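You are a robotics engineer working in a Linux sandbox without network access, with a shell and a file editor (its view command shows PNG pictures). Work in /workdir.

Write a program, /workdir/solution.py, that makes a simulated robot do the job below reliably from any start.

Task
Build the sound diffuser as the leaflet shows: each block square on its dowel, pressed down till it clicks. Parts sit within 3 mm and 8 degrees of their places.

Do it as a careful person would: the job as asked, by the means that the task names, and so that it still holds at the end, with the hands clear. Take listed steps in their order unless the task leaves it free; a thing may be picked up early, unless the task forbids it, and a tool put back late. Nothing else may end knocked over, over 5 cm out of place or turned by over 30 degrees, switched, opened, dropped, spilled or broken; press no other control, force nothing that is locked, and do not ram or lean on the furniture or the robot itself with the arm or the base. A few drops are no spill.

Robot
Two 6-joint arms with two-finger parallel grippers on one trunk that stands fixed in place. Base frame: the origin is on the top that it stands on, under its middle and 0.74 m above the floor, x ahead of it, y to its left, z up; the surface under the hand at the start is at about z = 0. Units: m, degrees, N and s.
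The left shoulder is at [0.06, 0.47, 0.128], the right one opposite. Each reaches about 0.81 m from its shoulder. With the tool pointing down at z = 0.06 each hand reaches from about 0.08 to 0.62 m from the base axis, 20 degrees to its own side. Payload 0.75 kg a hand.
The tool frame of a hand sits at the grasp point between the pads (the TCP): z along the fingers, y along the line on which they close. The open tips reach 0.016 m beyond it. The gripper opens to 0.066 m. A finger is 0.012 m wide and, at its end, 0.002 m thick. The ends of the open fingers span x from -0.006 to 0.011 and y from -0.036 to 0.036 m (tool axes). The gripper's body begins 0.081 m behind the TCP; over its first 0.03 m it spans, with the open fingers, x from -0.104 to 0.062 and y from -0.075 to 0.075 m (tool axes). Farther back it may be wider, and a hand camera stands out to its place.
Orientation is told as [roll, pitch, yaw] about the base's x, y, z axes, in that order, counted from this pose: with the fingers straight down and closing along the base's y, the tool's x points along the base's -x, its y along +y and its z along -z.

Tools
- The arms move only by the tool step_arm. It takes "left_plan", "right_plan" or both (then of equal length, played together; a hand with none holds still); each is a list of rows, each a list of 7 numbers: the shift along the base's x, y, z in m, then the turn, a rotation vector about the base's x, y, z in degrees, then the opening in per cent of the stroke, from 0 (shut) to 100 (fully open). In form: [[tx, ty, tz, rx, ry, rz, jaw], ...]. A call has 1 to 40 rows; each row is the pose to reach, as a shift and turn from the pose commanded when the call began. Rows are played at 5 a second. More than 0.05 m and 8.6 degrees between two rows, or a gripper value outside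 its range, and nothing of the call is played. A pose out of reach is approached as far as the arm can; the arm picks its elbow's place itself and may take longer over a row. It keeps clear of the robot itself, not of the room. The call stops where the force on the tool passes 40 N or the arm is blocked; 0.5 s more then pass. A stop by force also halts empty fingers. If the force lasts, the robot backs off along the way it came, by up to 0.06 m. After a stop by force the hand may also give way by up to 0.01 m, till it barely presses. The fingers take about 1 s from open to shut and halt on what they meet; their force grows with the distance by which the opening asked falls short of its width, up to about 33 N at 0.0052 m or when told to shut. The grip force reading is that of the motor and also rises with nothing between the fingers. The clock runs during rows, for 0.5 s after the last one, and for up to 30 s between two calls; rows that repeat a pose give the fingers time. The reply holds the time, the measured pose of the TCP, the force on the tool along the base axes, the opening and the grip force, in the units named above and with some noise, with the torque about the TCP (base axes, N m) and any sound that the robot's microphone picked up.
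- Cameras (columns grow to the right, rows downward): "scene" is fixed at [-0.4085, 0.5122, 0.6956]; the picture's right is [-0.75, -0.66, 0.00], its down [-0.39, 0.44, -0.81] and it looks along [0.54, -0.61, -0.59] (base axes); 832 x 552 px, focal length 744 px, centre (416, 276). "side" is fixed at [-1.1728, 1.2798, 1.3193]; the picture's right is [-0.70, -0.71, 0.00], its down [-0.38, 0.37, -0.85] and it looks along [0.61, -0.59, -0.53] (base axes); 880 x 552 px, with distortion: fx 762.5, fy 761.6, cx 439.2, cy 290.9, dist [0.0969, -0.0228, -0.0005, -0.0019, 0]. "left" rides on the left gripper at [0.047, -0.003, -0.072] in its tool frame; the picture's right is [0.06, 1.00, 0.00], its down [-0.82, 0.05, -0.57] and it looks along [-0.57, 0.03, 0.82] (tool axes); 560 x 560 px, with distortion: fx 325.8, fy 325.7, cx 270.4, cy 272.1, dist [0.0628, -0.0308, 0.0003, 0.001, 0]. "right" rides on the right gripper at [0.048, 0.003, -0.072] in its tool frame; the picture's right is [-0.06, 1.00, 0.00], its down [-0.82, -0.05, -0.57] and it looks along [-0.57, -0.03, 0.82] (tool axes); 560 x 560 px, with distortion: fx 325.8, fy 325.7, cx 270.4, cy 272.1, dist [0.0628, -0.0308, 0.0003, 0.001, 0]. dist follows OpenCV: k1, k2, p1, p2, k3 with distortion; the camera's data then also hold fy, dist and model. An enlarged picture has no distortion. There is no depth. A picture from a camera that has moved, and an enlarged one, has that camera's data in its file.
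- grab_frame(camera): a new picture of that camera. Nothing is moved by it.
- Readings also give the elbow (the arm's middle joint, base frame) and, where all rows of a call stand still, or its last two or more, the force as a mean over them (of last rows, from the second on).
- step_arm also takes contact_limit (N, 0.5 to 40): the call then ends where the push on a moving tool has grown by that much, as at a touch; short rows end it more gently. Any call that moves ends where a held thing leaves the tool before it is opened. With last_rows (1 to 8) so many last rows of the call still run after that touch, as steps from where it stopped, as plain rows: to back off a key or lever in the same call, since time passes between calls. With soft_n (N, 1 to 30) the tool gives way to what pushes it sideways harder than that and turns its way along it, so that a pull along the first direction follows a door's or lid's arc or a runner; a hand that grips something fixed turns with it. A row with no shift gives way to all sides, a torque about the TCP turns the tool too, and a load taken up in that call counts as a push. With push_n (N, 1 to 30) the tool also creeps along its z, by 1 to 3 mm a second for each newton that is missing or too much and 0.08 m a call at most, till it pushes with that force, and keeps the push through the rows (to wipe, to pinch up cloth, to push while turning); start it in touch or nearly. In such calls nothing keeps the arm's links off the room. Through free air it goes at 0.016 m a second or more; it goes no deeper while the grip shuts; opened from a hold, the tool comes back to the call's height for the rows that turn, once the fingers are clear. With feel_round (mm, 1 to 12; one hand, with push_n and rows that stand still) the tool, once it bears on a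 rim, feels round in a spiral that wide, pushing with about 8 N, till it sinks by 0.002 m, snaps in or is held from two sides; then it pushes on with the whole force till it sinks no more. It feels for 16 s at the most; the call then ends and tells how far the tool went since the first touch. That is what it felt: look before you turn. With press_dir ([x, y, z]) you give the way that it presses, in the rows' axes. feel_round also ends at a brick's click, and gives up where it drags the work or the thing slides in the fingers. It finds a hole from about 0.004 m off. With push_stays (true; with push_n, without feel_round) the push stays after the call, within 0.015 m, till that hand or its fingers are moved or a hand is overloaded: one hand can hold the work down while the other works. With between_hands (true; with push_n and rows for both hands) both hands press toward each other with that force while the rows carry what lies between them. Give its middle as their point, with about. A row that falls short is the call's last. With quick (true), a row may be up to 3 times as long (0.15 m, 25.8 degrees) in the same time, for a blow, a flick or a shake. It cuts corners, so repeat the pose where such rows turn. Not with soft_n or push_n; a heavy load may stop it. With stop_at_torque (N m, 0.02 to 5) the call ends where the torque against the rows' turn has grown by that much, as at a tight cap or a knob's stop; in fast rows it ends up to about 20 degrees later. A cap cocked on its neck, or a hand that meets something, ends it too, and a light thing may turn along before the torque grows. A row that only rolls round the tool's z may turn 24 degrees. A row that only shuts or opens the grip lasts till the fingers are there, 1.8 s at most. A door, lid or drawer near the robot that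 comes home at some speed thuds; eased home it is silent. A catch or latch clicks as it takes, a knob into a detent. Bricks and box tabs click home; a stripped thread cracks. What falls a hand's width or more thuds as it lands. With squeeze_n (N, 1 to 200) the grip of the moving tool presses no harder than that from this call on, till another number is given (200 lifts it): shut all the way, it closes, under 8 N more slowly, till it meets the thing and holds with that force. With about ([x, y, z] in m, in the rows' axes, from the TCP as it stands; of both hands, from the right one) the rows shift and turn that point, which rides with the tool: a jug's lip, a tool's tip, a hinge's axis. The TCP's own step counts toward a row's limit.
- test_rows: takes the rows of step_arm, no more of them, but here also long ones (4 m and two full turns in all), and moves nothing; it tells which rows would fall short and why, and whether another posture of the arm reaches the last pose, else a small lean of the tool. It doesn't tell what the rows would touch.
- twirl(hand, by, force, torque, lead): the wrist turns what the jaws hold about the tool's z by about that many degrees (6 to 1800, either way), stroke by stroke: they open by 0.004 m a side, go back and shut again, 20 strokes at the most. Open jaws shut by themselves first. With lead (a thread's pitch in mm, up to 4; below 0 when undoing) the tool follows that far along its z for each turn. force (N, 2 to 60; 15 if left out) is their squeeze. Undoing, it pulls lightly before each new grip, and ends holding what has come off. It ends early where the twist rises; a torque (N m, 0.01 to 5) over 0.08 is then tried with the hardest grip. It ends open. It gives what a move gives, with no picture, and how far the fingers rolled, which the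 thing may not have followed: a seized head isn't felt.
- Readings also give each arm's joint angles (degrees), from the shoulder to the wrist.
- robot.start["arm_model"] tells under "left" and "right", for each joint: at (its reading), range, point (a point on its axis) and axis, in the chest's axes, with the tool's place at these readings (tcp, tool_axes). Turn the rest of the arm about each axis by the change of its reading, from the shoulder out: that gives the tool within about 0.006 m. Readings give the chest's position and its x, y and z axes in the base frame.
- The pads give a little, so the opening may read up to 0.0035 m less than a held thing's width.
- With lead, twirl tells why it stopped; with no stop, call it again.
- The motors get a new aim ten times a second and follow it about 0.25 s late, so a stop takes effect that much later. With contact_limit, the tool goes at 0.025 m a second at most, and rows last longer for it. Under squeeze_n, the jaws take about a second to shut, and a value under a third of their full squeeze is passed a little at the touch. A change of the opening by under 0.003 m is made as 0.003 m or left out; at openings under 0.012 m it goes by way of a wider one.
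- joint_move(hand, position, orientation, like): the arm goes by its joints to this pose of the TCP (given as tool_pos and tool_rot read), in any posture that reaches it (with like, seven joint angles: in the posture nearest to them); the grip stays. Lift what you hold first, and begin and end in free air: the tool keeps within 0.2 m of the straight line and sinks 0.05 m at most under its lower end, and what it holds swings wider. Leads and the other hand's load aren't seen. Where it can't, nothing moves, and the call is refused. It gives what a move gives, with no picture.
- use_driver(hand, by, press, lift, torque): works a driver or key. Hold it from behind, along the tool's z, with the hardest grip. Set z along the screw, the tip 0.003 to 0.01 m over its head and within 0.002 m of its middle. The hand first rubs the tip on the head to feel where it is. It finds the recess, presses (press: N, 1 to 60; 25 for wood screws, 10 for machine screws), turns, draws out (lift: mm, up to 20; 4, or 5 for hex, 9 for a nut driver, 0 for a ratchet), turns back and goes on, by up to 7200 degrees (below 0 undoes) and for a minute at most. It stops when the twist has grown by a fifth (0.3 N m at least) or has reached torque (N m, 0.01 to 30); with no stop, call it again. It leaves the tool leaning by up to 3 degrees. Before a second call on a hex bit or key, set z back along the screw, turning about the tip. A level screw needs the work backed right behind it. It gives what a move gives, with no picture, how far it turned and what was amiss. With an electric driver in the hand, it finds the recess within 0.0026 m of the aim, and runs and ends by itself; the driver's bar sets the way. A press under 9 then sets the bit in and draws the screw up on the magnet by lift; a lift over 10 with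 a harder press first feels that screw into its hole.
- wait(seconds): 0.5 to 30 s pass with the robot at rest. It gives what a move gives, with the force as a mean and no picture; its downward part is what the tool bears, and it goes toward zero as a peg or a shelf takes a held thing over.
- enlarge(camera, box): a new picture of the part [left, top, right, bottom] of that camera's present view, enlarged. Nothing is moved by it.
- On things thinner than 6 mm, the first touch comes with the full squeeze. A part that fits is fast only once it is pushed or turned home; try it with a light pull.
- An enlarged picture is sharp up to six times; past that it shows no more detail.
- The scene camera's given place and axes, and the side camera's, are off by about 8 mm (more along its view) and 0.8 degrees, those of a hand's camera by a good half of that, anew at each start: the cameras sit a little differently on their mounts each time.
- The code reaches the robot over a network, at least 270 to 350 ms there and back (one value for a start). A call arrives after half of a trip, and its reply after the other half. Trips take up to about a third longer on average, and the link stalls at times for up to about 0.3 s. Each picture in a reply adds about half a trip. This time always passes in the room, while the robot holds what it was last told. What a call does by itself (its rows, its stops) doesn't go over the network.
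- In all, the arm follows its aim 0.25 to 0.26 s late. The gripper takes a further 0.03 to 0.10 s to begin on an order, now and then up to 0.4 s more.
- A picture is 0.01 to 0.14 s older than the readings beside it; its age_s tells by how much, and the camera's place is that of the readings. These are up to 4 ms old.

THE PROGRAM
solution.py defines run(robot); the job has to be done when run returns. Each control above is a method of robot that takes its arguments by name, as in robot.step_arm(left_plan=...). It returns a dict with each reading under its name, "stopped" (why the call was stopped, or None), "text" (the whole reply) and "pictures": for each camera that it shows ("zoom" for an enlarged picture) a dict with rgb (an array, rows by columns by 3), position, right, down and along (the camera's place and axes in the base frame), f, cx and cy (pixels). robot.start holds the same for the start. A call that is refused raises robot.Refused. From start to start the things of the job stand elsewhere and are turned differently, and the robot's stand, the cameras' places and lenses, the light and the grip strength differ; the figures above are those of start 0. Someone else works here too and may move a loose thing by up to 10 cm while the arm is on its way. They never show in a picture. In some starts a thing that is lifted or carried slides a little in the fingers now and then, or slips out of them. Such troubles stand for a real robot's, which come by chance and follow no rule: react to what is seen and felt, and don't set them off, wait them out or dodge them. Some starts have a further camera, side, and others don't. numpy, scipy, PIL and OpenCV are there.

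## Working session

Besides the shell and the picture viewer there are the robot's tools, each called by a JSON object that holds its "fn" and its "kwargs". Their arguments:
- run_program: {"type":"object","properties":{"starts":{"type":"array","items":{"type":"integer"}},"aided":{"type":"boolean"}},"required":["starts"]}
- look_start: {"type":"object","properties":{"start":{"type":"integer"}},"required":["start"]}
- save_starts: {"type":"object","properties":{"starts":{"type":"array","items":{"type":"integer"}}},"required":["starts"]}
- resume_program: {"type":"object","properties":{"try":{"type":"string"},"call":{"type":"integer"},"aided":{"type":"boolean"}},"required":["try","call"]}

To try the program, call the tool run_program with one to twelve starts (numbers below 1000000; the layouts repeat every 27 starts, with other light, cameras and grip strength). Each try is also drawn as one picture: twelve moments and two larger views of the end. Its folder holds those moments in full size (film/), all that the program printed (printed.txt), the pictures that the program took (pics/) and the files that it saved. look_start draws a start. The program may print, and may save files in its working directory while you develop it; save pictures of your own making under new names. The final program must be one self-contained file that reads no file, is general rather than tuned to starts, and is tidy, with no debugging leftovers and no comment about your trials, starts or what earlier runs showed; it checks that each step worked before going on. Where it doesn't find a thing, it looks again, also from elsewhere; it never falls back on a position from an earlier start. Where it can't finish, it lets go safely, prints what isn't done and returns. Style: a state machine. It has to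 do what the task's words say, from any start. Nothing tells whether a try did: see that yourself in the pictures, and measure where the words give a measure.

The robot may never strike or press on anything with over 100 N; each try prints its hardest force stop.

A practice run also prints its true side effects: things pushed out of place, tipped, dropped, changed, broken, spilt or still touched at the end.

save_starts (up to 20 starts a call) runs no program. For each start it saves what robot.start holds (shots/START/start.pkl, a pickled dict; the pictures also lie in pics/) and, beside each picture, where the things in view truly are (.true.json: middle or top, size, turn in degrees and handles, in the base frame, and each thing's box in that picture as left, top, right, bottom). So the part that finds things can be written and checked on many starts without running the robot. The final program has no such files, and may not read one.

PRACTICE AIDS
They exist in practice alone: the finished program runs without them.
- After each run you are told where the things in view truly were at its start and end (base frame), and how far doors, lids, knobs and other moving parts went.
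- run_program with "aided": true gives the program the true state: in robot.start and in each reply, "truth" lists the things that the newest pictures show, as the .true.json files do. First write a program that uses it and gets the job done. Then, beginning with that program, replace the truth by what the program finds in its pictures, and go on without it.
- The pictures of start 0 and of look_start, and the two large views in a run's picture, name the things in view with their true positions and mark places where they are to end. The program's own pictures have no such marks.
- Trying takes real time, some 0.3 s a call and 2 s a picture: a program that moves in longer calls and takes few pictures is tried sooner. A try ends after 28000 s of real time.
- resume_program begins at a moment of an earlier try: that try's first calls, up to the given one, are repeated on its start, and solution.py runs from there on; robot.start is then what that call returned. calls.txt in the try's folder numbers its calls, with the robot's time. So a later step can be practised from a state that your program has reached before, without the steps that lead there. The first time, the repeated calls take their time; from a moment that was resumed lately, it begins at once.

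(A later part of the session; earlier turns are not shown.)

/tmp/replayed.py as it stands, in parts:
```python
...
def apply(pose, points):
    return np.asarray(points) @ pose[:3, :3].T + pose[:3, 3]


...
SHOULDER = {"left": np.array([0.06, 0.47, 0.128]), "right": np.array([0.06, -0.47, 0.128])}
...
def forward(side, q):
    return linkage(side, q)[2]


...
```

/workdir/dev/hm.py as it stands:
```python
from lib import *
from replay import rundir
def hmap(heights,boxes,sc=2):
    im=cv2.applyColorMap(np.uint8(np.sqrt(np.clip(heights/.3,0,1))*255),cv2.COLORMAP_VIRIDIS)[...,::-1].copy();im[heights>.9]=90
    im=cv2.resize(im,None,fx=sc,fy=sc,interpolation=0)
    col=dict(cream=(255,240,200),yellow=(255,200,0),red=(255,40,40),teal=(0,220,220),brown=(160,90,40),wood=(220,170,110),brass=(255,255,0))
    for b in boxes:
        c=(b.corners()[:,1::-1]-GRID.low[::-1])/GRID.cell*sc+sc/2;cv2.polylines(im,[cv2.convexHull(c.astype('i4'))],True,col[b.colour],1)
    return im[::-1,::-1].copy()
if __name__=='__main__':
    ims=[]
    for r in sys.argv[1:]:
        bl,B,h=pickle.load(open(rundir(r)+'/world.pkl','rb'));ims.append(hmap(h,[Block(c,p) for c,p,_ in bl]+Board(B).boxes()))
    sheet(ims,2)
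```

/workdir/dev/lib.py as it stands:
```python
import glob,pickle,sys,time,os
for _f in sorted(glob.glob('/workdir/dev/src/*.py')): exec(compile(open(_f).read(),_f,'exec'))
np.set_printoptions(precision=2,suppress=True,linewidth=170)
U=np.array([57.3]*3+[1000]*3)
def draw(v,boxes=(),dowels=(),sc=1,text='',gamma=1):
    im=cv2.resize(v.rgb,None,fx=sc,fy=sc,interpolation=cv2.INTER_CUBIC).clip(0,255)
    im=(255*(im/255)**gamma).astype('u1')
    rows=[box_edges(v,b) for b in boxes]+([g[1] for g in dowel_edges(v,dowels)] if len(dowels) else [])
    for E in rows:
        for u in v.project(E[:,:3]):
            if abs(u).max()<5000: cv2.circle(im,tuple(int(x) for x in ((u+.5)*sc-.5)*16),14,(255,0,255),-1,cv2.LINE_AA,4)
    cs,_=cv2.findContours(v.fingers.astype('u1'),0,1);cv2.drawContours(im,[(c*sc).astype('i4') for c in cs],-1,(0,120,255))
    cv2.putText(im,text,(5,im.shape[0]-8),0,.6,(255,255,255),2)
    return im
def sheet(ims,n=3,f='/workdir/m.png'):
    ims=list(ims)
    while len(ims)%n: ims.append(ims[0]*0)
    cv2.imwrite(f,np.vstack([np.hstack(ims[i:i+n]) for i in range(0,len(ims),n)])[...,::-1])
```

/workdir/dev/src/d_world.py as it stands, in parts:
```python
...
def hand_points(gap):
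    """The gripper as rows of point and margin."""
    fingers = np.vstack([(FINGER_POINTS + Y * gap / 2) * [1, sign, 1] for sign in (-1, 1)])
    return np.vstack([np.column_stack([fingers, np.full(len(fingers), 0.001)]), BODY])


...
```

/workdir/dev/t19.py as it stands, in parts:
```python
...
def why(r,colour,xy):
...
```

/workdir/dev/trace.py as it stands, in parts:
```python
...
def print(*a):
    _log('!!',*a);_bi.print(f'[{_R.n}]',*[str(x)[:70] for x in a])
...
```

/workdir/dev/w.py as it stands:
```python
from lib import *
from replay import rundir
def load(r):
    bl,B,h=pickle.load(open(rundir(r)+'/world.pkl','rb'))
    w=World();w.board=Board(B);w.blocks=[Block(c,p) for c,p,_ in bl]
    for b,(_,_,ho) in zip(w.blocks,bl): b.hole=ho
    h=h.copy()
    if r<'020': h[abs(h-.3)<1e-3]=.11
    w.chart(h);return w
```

View /workdir/m.png

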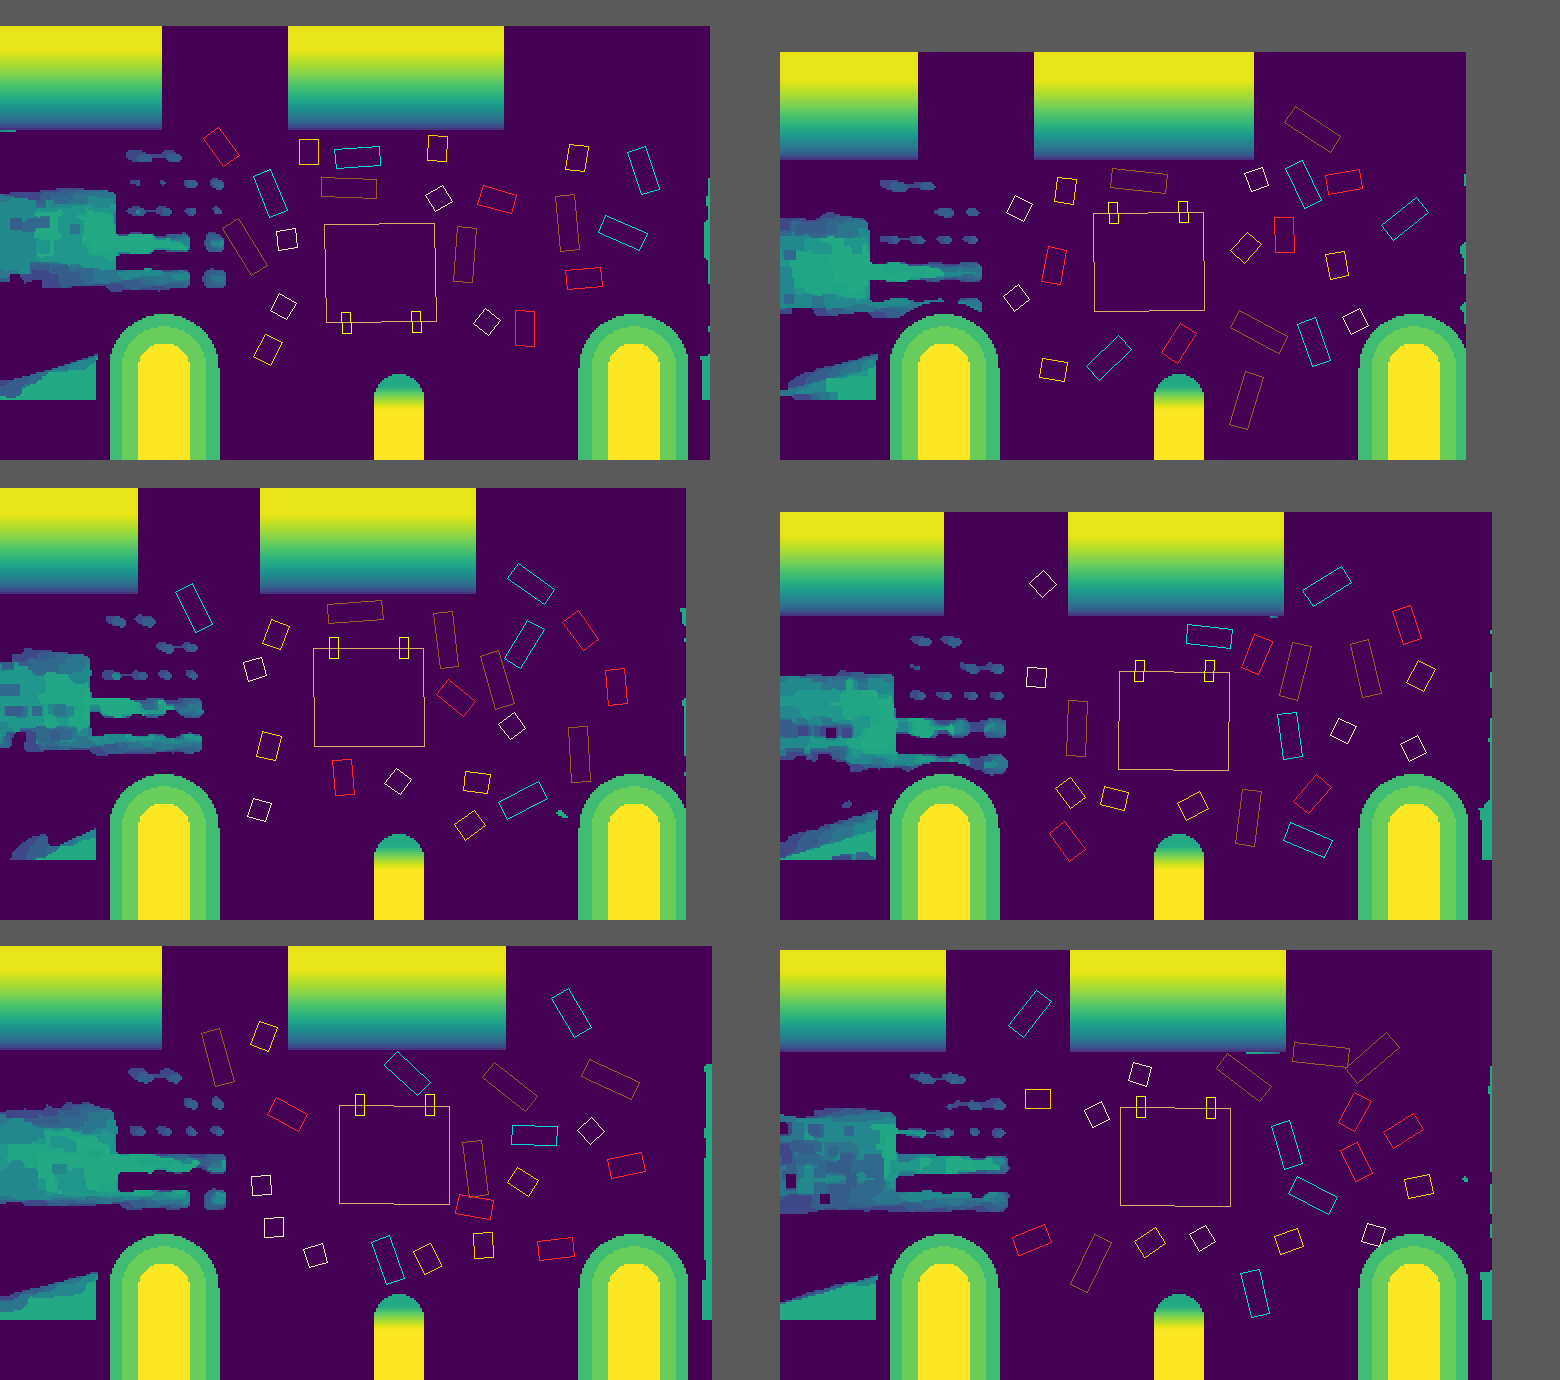

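```bash
cd /workdir/dev; cat > t20.py <<'E'
from t19 import *
why('020_start9','cream',(.17,-.39));why('020_start11','cream',(.12,.36));why('020_start8','red',(.22,-.15))
why('019_start0','teal',(.48,-.01));why('019_start2','red',(.11,-.34));why('019_start3','brown',(.49,-.06))
import pickle
s=pickle.load(open('../shots/0/start.pkl','rb'))
for j in s['arm_model']['right']['joints'] if 'joints' in s['arm_model']['right'] else s['arm_model']['right']: print(j)
E
python3 t20.py; python3 hm.py 020_start10 020_start11 020_start12 020_start13 020_start15 020_start17
```

```text
020_start9 [ 0.17 -0.39  0.02] [-0.  0.  1.]
   0.5 right 30 -18 12 [11. 30. 16.] [ 195. -394.    1.] 0
   0.4 right 30 -9 12 [ -6. -30.  16.] [ 138. -384.   22.] 0
   0.4 right 30 -9 15 [ -6. -30.  16.] [ 138. -384.   19.] 0
   -0.1 right 45 18 12 [-6. 30. 16.] [ 159. -417.   26.] 0
   -1.6 right -30 18 12 [11. 30. 16.] [ 138. -386.   29.] -2
020_start11 [0.12 0.36 0.02] [ 0. -0.  1.]
   -7.8 left 45 -18 12 [ 65.  10. -75.] [203. 291.  29.] -7
   -7.8 left 45 -18 15 [ 65.  10. -75.] [203. 291.  26.] -7
   -7.9 left 30 -18 12 [ -6. -30.  16.] [124. 387.  27.] -8
   -7.9 left 30 -18 15 [ -6. -30.  16.] [124. 387.  24.] -8
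   -7.9 left 30 -18 18 [ -6. -30.  16.] [124. 387.  21.] -8
020_start8 [ 0.22 -0.15  0.02] [ 0.19  0.98 -0.  ]
   0.2 left -75 18 12 [-10.  34.   3.] [ 257. -139.   39.] 1
   -0.6 left -60 18 12 [ 11. -30.  16.] [ 202. -121.    0.] -1
   -1.8 left 60 -18 12 [ 11. -30.  16.] [ 256. -141.   28.] 2
   -1.8 right 60 -18 12 [ 11. -30.  16.] [ 256. -141.   28.] 2
   -1.9 left -75 9 12 [-10.  34.   3.] [ 259. -140.   34.] 5
019_start0 [ 0.48 -0.    0.02] [-0.05 -1.    0.  ]
   0.3 right -75 0 12 [16. 37. -4.] [445. -56.  30.] 2
   -0.2 right -75 -9 12 [ 18.  39. -10.] [440. -57.  30.] 4
   -0.3 right 60 9 12 [-31.  51. -79.] [ 515. -115.   89.] 0
   -0.4 right 75 18 12 [ 32.  52. -45.] [515. -27.  96.] 0
   -0.6 right -75 -18 12 [ 22.  42. -19.] [432. -60.  29.] 3
019_start2 [ 0.11 -0.34  0.02] [-0.91  0.42  0.  ]
   0.4 right 45 18 12 [ 31.  76. -79.] [  17. -349.  118.] 0
   -0.1 right -45 -18 12 [11. 30. 16.] [  98. -308.    1.] 0
   -3.2 right -30 -18 12 [ 65.  10. -75.] [   9. -256.    2.] -3
   -6.2 right 135 18 58 [-14.  39. -10.] [ 127. -384.   51.] -6
   -6.5 right -135 -18 58 [ 22. -42. -19.] [ 128. -385.   63.] -7
019_start3 [ 0.49 -0.06  0.02] [-0.42 -0.91 -0.  ]
   6.3 right 75 9 12 [ -6. -30.  16.] [445. -90.   7.] 6
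   5.7 right 60 9 12 [ -6. -30.  16.] [446. -88.   7.] 6
   5.0 right -75 -9 12 [11. 30. 16.] [443. -94.   6.] 5
   4.9 right 45 0 12 [-20. -46. -27.] [ 413. -118.   31.] 9
   3.2 right -60 -9 12 [11. 30. 16.] [444. -92.   4.] 3
at
range
point
axis
slides
tcp
tool_axes
```

View /workdir/m.png

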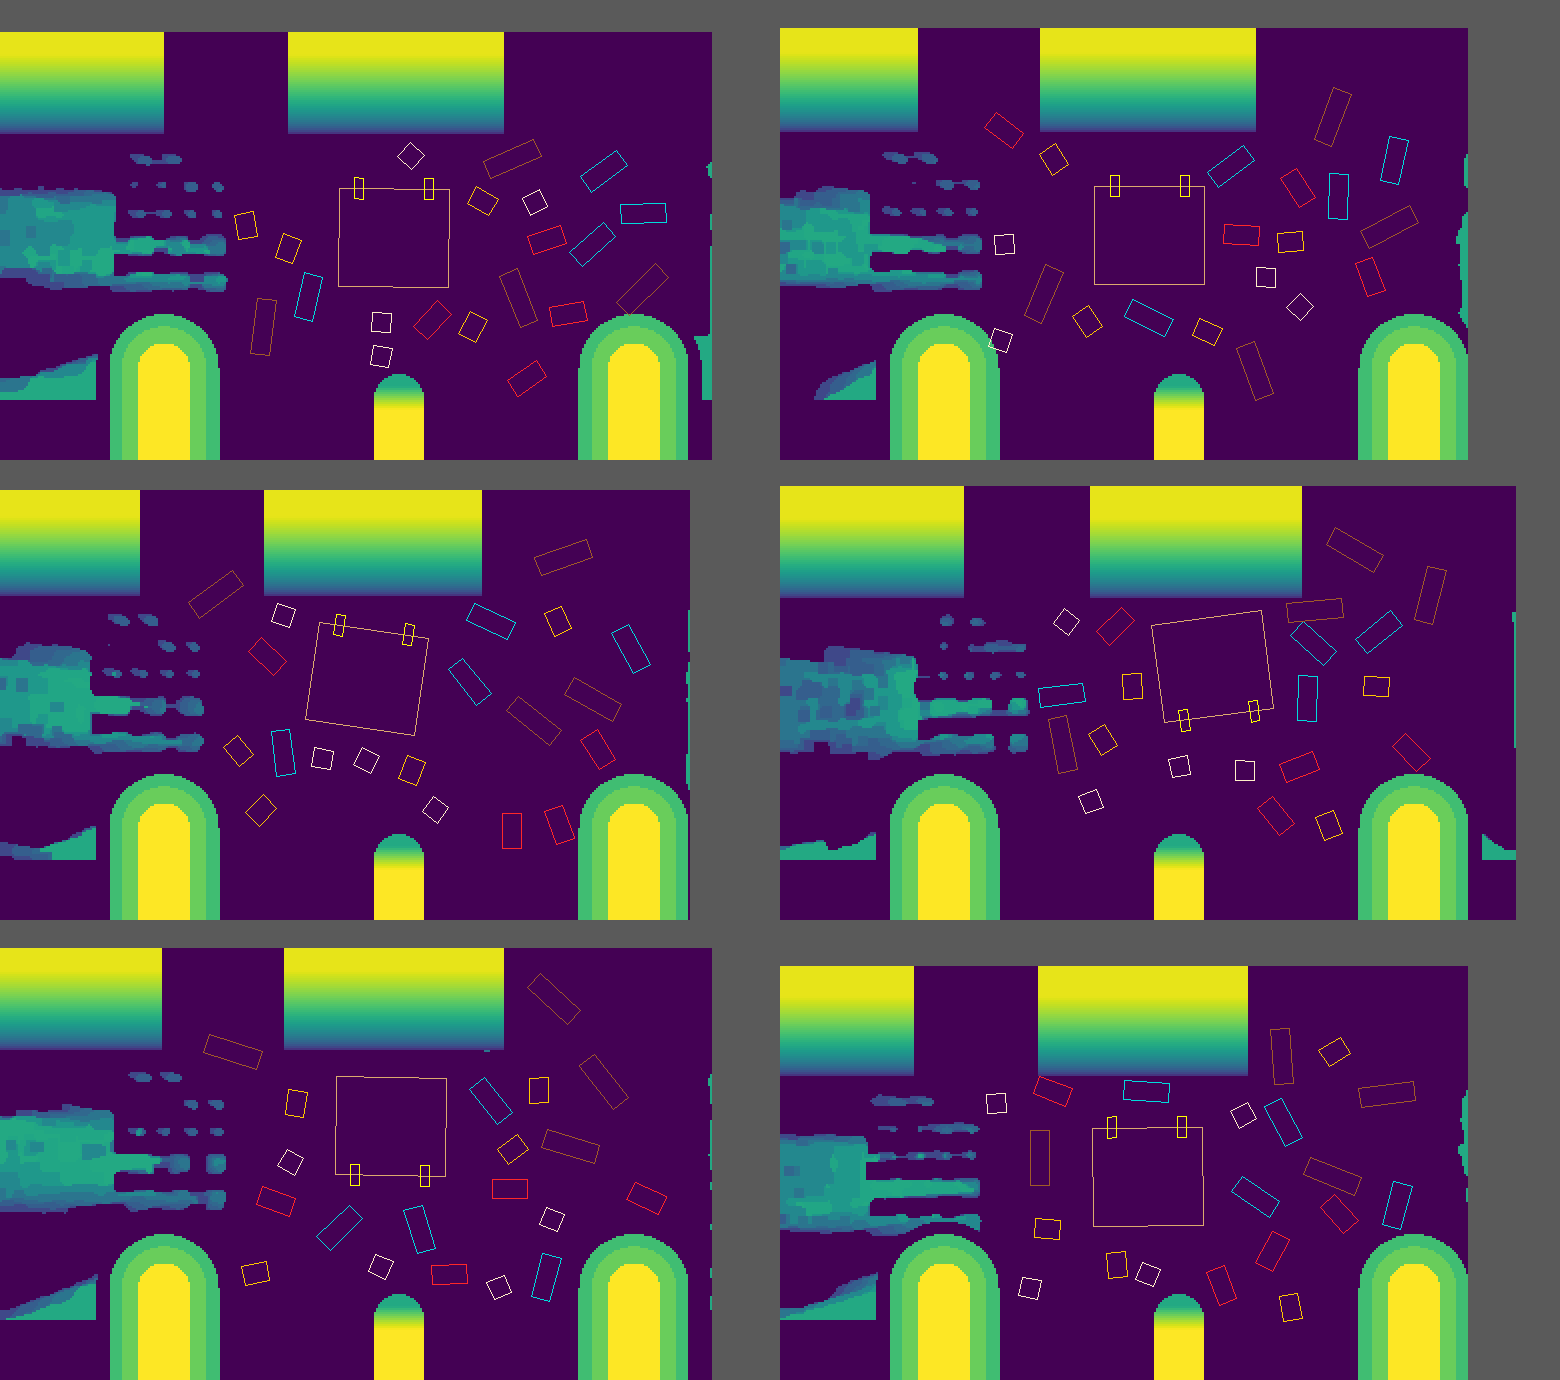

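```bash
cd /workdir/dev; grep -l test_rows *.py src_v1/* 2>/dev/null; grep -l test_rows ../runs/*/solution.py; python3 - <<'E'
import pickle,cv2,numpy as np
s=pickle.load(open('../shots/11/start.pkl','rb'))
print(s['arm_model']['right']['range'])
ims=[s['pictures'][k]['rgb'] for k in s['pictures'] if k in('scene','side')]
cv2.imwrite('../m.png',cv2.resize(np.hstack(ims)[...,::-1],None,fx=1.1,fy=1.1))
E
```

```text
e2.py
e5.py
../runs/010_start0/solution.py
../runs/010_start3/solution.py
../runs/010_start7/solution.py
../runs/018_start1/solution.py
[[-175.0, 175.0], [-104.0, 70.0], [0.0, 0.0], [2.0, 178.0], [-175.0, 175.0], [-105.0, 126.0], [-175.0, 175.0]]
```

View /workdir/m.png

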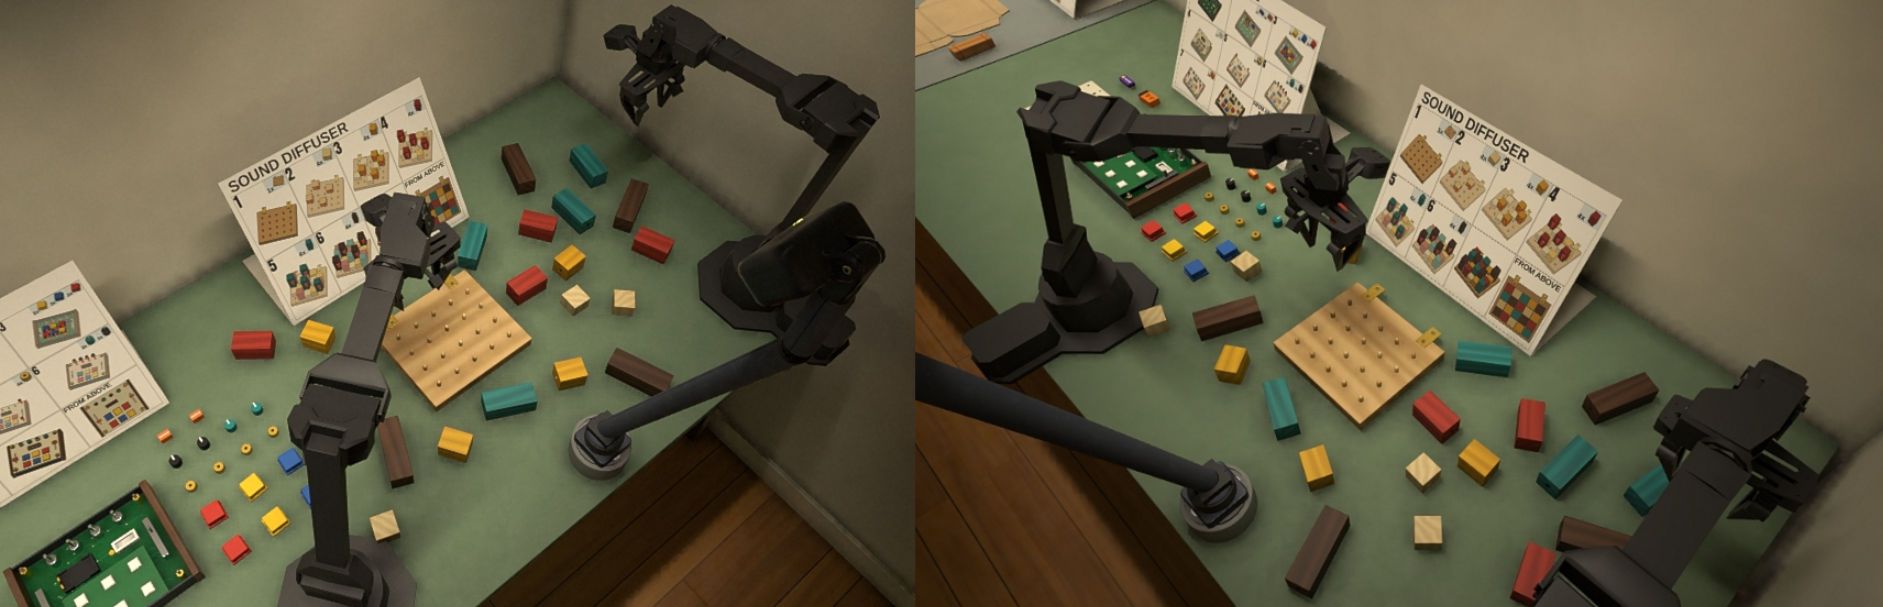

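```bash
cd /workdir/dev; cat e5.py; cat ../runs/018_start1/printed.txt | head -60; ls ../runs/018_start1
```

```text
def run(robot):
    import pickle
    j=Job(robot);j.begin();w=j.world;w.chart(np.zeros(GRID.shape));rng=np.random.default_rng(int(abs(robot.start['left_tool_pos'][0])*1e4));out=[]
    while len(out)<450:
        side=('left','right')[len(out)%2];arm=j.arms[side]
        p=np.array([rng.uniform(0,.3),rng.uniform(-.12,.45)*OUTWARD[side],rng.uniform(.012,.13)])
        pose=frame(tool_axes(rng.uniform(0,6.28),rng.uniform(-55,55)*DEG),p);q=reach(side,pose)
        if q is None or reach(side,shift(z=.04)@pose) is None: continue
        c=w.clearance(side,q,hand_points(.054),[])
        if c<0 or min(np.hypot(*p[:2]),np.linalg.norm(p[:2]-SHOULDER[side][:2])-.1)>.17: continue
        top=raised(side,q,.22)
        path=swing(side,arm.q,top);path=path[::max(len(path)//12,1)][:-1]+[top];path+=swing(side,top,q)
        path=path[:40]
        rows=[[*s[3:].tolist(),*(s[:3]/DEG).tolist(),82] for s in (difference(forward(side,x),arm.command) for x in path)]
        try: r=robot.test_rows(**{side+'_plan':rows})
        except robot.Refused as e: out.append((side,path,'refused '+str(e)));continue
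        out.append((side,path,r['text']))
    pickle.dump(out,open('probe.pkl','wb'))
calls.txt
film
film.png
pics
printed.txt
probe.pkl
solution.py
```

```bash
cd /workdir/dev; cat > t21.py <<'E'
from lib import *
import re,collections
out=pickle.load(open('../runs/018_start1/probe.pkl','rb'))
c=collections.Counter(re.sub(r'[\d.]+','#',t)[:260] for _,_,t in out)
for t,n in c.most_common(12): print(n,repr(t))
for s,p,t in out:
    if 'short' in t and 'no row' not in t.lower():
        T=forward(s,p[-1]);P=apply(T,hand_points(.054)[:,:3]);r=np.hypot(*(P[:,:2]-SHOULDER[s][:2]).T);i=r.argmin()
        print(s,(T[:3,3]*1e3).round(),round(np.hypot(*(T[:2,3]-SHOULDER[s][:2]))*1e3),round(r[i]*1e3),round(P[i,2]*1e3),len(p),t[:200].replace('\n',' '))
E
python3 t21.py | cut -c1-330 | head -50
```

```text
361 'every row is in reach'
9 'right hand would fall short: row #, #, #, #, #, #, # (row #: joint # at its end (# is at the shoulder); short by # m and # degrees; another posture of the arm reaches the last pose)'
7 'left hand would fall short: row #, #, #, #, #, #, #, # (row #: joint # at its end (# is at the shoulder); short by # m and # degrees; another posture of the arm reaches the last pose)'
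7 'right hand would fall short: row #, #, #, #, #, #, #, # (row #: joint # at its end (# is at the shoulder); short by # m and # degrees; another posture of the arm reaches the last pose)'
6 'left hand would fall short: row #, #, #, #, #, #, # (row #: joint # at its end (# is at the shoulder); short by # m and # degrees; another posture of the arm reaches the last pose)'
6 "left hand would fall short: row # (row #: the arm would meet the robot's body; short by # m and # degrees; no clear posture reaches the last pose from here)"
6 'right hand would fall short: row #, #, #, # (row #: joint # at its end (# is at the shoulder); short by # m and # degrees; another posture of the arm reaches the last pose)'
5 'right hand would fall short: row #, #, #, #, #, # (row #: joint # at its end (# is at the shoulder); short by # m and # degrees; another posture of the arm reaches the last pose)'
5 "left hand would fall short: row # (row #: the arm would meet the robot's body; short by # m and # degrees; no clear posture reaches the last pose from here; it does with the tool turned by [#, #, -#] degrees about the base axes)"
4 'right hand would fall short: row #, #, #, #, #, #, #, #, # (row #: joint # at its end (# is at the shoulder); short by # m and # degrees; another posture of the arm reaches the last pose)'
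4 'left hand would fall short: row #, #, #, #, # (row #: joint # at its end (# is at the shoulder); short by # m and # degrees; another posture of the arm reaches the last pose)'
4 'right hand would fall short: row #, #, #, #, # (row #: joint # at its end (# is at the shoulder); short by # m and # degrees; another posture of the arm reaches the last pose)'
right [ 113. -353.   48.] 128 97 197 21 right hand would fall short: row 21 (row 21: the arm would meet the robot's body; short by 0.018 m and 0.0 degrees; no clear posture reaches the last pose from here; it does with the tool turned by [-
right [   1. -301.   89.] 179 121 224 22 right hand would fall short: row 14, 15, 16, 17, 18, 19, 20, 21, 22 (row 14: joint 6 at its end (1 is at the shoulder); short by 0.006 m and 83.0 degrees; another posture of the arm reaches the last p
left [109. 288.  85.] 188 119 221 21 left hand would fall short: row 14, 15, 16, 17, 18, 19, 20, 21 (row 14: joint 6 at its end (1 is at the shoulder); short by 0.004 m and 61.0 degrees; another posture of the arm reaches the last pose)
left [ 95. 219. 116.] 254 147 186 18 left hand would fall short: row 14, 15, 16, 17, 18 (row 14: joint 6 at its end (1 is at the shoulder); short by 0.007 m and 82.0 degrees; another posture of the arm reaches the last pose)
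right [120. -77.  62.] 398 254 147 22 right hand would fall short: row 14, 15, 16, 17, 18, 19, 20, 21, 22 (row 14: joint 6 at its end (1 is at the shoulder); short by 0.007 m and 64.0 degrees; another posture of the arm reaches the last p
right [  89. -129.   86.] 342 188 132 21 right hand would fall short: row 14, 15, 16, 17, 18, 19, 20, 21 (row 14: joint 6 at its end (1 is at the shoulder); short by 0.007 m and 65.0 degrees; another posture of the arm reaches the last pose)
right [ 124. -223.   29.] 255 163 105 20 right hand would fall short: row 14, 15, 16, 17, 18, 19, 20 (row 14: joint 6 at its end (1 is at the shoulder); short by 0.007 m and 84.0 degrees; another posture of the arm reaches the last pose)
left [174. 308.  95.] 198 110 195 18 left hand would fall short: row 14, 15, 16, 17, 18 (row 14: joint 6 at its end (1 is at the shoulder); short by 0.003 m and 55.0 degrees; another posture of the arm reaches the last pose)
right [ 225. -421.   35.] 172 85 126 20 right hand would fall short: row 20 (row 20: the arm would meet the robot's body; short by 0.019 m and 1.0 degrees; no clear posture reaches the last pose from here; it does with the tool turned by [-
right [  65. -229.   82.] 241 177 167 19 right hand would fall short: row 14, 15, 16, 17, 18, 19 (row 14: joint 6 at its end (1 is at the shoulder); short by 0.006 m and 73.0 degrees; another posture of the arm reaches the last pose)
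left [ 122. -103.   22.] 577 495 101 20 left hand would fall short: row 14, 15, 16, 17, 18, 19, 20 (row 14: joint 6 at its end (1 is at the shoulder); short by 0.017 m and 71.0 degrees; another posture of the arm reaches the last pose)
right [  55. -257.  121.] 213 121 240 21 right hand would fall short: row 14, 15, 16, 17, 18, 19, 20, 21 (row 14: joint 6 at its end (1 is at the shoulder); short by 0.006 m and 68.0 degrees; another posture of the arm reaches the last pose)
right [ 209. -356.   97.] 188 97 210 18 right hand would fall short: row 14, 15, 16, 17, 18 (row 14: joint 6 at its end (1 is at the shoulder); short by 0.003 m and 37.0 degrees; another posture of the arm reaches the last pose)
left [  3. 287. 104.] 192 135 240 21 left hand would fall short: row 14, 15, 16, 17, 18, 19, 20, 21 (row 14: joint 6 at its end (1 is at the shoulder); short by 0.006 m and 80.0 degrees; another posture of the arm reaches the last pose)
right [ 106. -307.   81.] 169 89 210 21 right hand would fall short: row 14, 15, 16, 17, 18, 19, 20, 21 (row 14: joint 6 at its end (1 is at the shoulder); short by 0.004 m and 60.0 degrees; another posture of the arm reaches the last pose)
right [ 190. -385.   46.] 155 60 193 18 right hand would fall short: row 13, 14, 15, 16, 17, 18 (row 13: joint 6 at its end (1 is at the shoulder); short by 0.003 m and 37.0 degrees; no clear posture reaches the last pose from here; it does
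right [  11. -304.  107.] 173 82 230 16 right hand would fall short: row 10, 11, 12, 13, 14, 15, 16 (row 10: joint 6 at its end (1 is at the shoulder); short by 0.008 m and 69.0 degrees; another posture of the arm reaches the last pose)
left [180. 391.  69.] 143 104 217 21 left hand would fall short: row 21 (row 21: the arm would meet the robot's body; short by 0.027 m and 0.0 degrees; no clear posture reaches the last pose from here)
right [132. -75.  85.] 401 267 212 22 right hand would fall short: row 14, 15, 16, 17, 18, 19, 20, 21, 22 (row 14: joint 6 at its end (1 is at the shoulder); short by 0.007 m and 60.0 degrees; another posture of the arm reaches the last p
right [ 205. -431.   86.] 150 74 196 19 right hand would fall short: row 19 (row 19: the arm would meet the robot's body; short by 0.008 m and 0.0 degrees; no clear posture reaches the last pose from here; it does with the tool turned by [-
right [ 192. -437.   89.] 136 77 166 23 right hand would fall short: row 23 (row 23: the arm would meet the robot's body; short by 0.015 m and 0.0 degrees; no clear posture reaches the last pose from here)
right [  39. -286.  108.] 185 126 189 18 right hand would fall short: row 14, 15, 16, 17, 18 (row 14: joint 6 at its end (1 is at the shoulder); short by 0.006 m and 78.0 degrees; another posture of the arm reaches the last pose)
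right [  56. -237.   23.] 233 135 115 23 right hand would fall short: row 14, 15, 16, 17, 18, 19, 20, 21, 22, 23 (row 14: joint 6 at its end (1 is at the shoulder); short by 0.007 m and 78.0 degrees; another posture of the arm reaches the la
left [ 17. 303.  24.] 172 104 109 22 left hand would fall short: row 14, 15, 16, 17, 18, 19, 20, 21, 22 (row 14: joint 6 at its end (1 is at the shoulder); short by 0.007 m and 82.0 degrees; another posture of the arm reaches the last po
right [ 290. -364.  126.] 253 83 199 17 right hand would fall short: row 14, 15, 16, 17 (row 14: joint 6 at its end (1 is at the shoulder); short by 0.002 m and 18.0 degrees; another posture of the arm reaches the last pose)
left [ 27. 282.  21.] 191 103 74 16 left hand would fall short: row 16 (row 16: the arm would meet the robot's body; short by 0.01 m and 1.0 degrees; no clear posture reaches the last pose from here; it does with the tool turned by [7.0
left [ 20. 234. 103.] 240 148 238 21 left hand would fall short: row 14, 15, 16, 17, 18, 19, 20, 21 (row 14: joint 6 at its end (1 is at the shoulder); short by 0.007 m and 78.0 degrees; another posture of the arm reaches the last pose)
left [204. 302. 119.] 221 145 235 17 left hand would fall short: row 14, 15, 16, 17 (row 14: joint 6 at its end (1 is at the shoulder); short by 0.003 m and 48.0 degrees; another posture of the arm reaches the last pose)
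right [142.  56. 128.] 533 354 130 21 right hand would fall short: row 15, 16, 17, 18, 19, 20, 21 (row 15: joint 6 at its end (1 is at the shoulder); short by 0.008 m and 50.0 degrees; another posture of the arm reaches the last pose)
right [ 152. -226.   91.] 261 175 212 20 right hand would fall short: row 14, 15, 16, 17, 18, 19, 20 (row 14: joint 6 at its end (1 is at the shoulder); short by 0.004 m and 58.0 degrees; another posture of the arm reaches the last pose)
right [ 178. -379.   38.] 149 99 176 18 right hand would fall short: row 18 (row 18: the arm would meet the robot's body; short by 0.025 m and 0.0 degrees; no clear posture reaches the last pose from here; it does with the tool turned by [-
right [ 189. -290.  111.] 222 98 248 19 right hand would fall short: row 14, 15, 16, 17, 18, 19 (row 14: joint 6 at its end (1 is at the shoulder); short by 0.003 m and 46.0 degrees; another posture of the arm reaches the last pose)
left [ 91. -46. 115.] 517 417 223 20 left hand would fall short: row 14, 15, 16, 17, 18, 19, 20 (row 14: joint 6 at its end (1 is at the shoulder); short by 0.01 m and 69.0 degrees; another posture of the arm reaches the last pose)
left [101.  78. 100.] 394 324 183 18 left hand would fall short: row 14, 15, 16, 17, 18 (row 14: joint 6 at its end (1 is at the shoulder); short by 0.01 m and 77.0 degrees; another posture of the arm reaches the last pose)
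left [ 34. 269. 127.] 203 126 234 17 left hand would fall short: row 14, 15, 16, 17 (row 14: joint 6 at its end (1 is at the shoulder); short by 0.01 m and 93.0 degrees; another posture of the arm reaches the last pose)
left [129. 243.  82.] 237 69 151 21 left hand would fall short: row 14, 15, 16, 17, 18, 19, 20, 21 (row 14: joint 6 at its end (1 is at the shoulder); short by 0.003 m and 50.0 degrees; another posture of the arm reaches the last pose)
right [  68. -152.   82.] 318 242 214 17 right hand would fall short: row 10, 11, 12, 13, 14, 15, 16, 17 (row 10: joint 6 at its end (1 is at the shoulder); short by 0.008 m and 62.0 degrees; another posture of the arm reaches the last pose)
left [168. -21.  52.] 503 397 158 22 left hand would fall short: row 14, 15, 16, 17, 18, 19, 20, 21, 22 (row 14: joint 6 at its end (1 is at the shoulder); short by 0.008 m and 62.0 degrees; another posture of the arm reaches the last po
```

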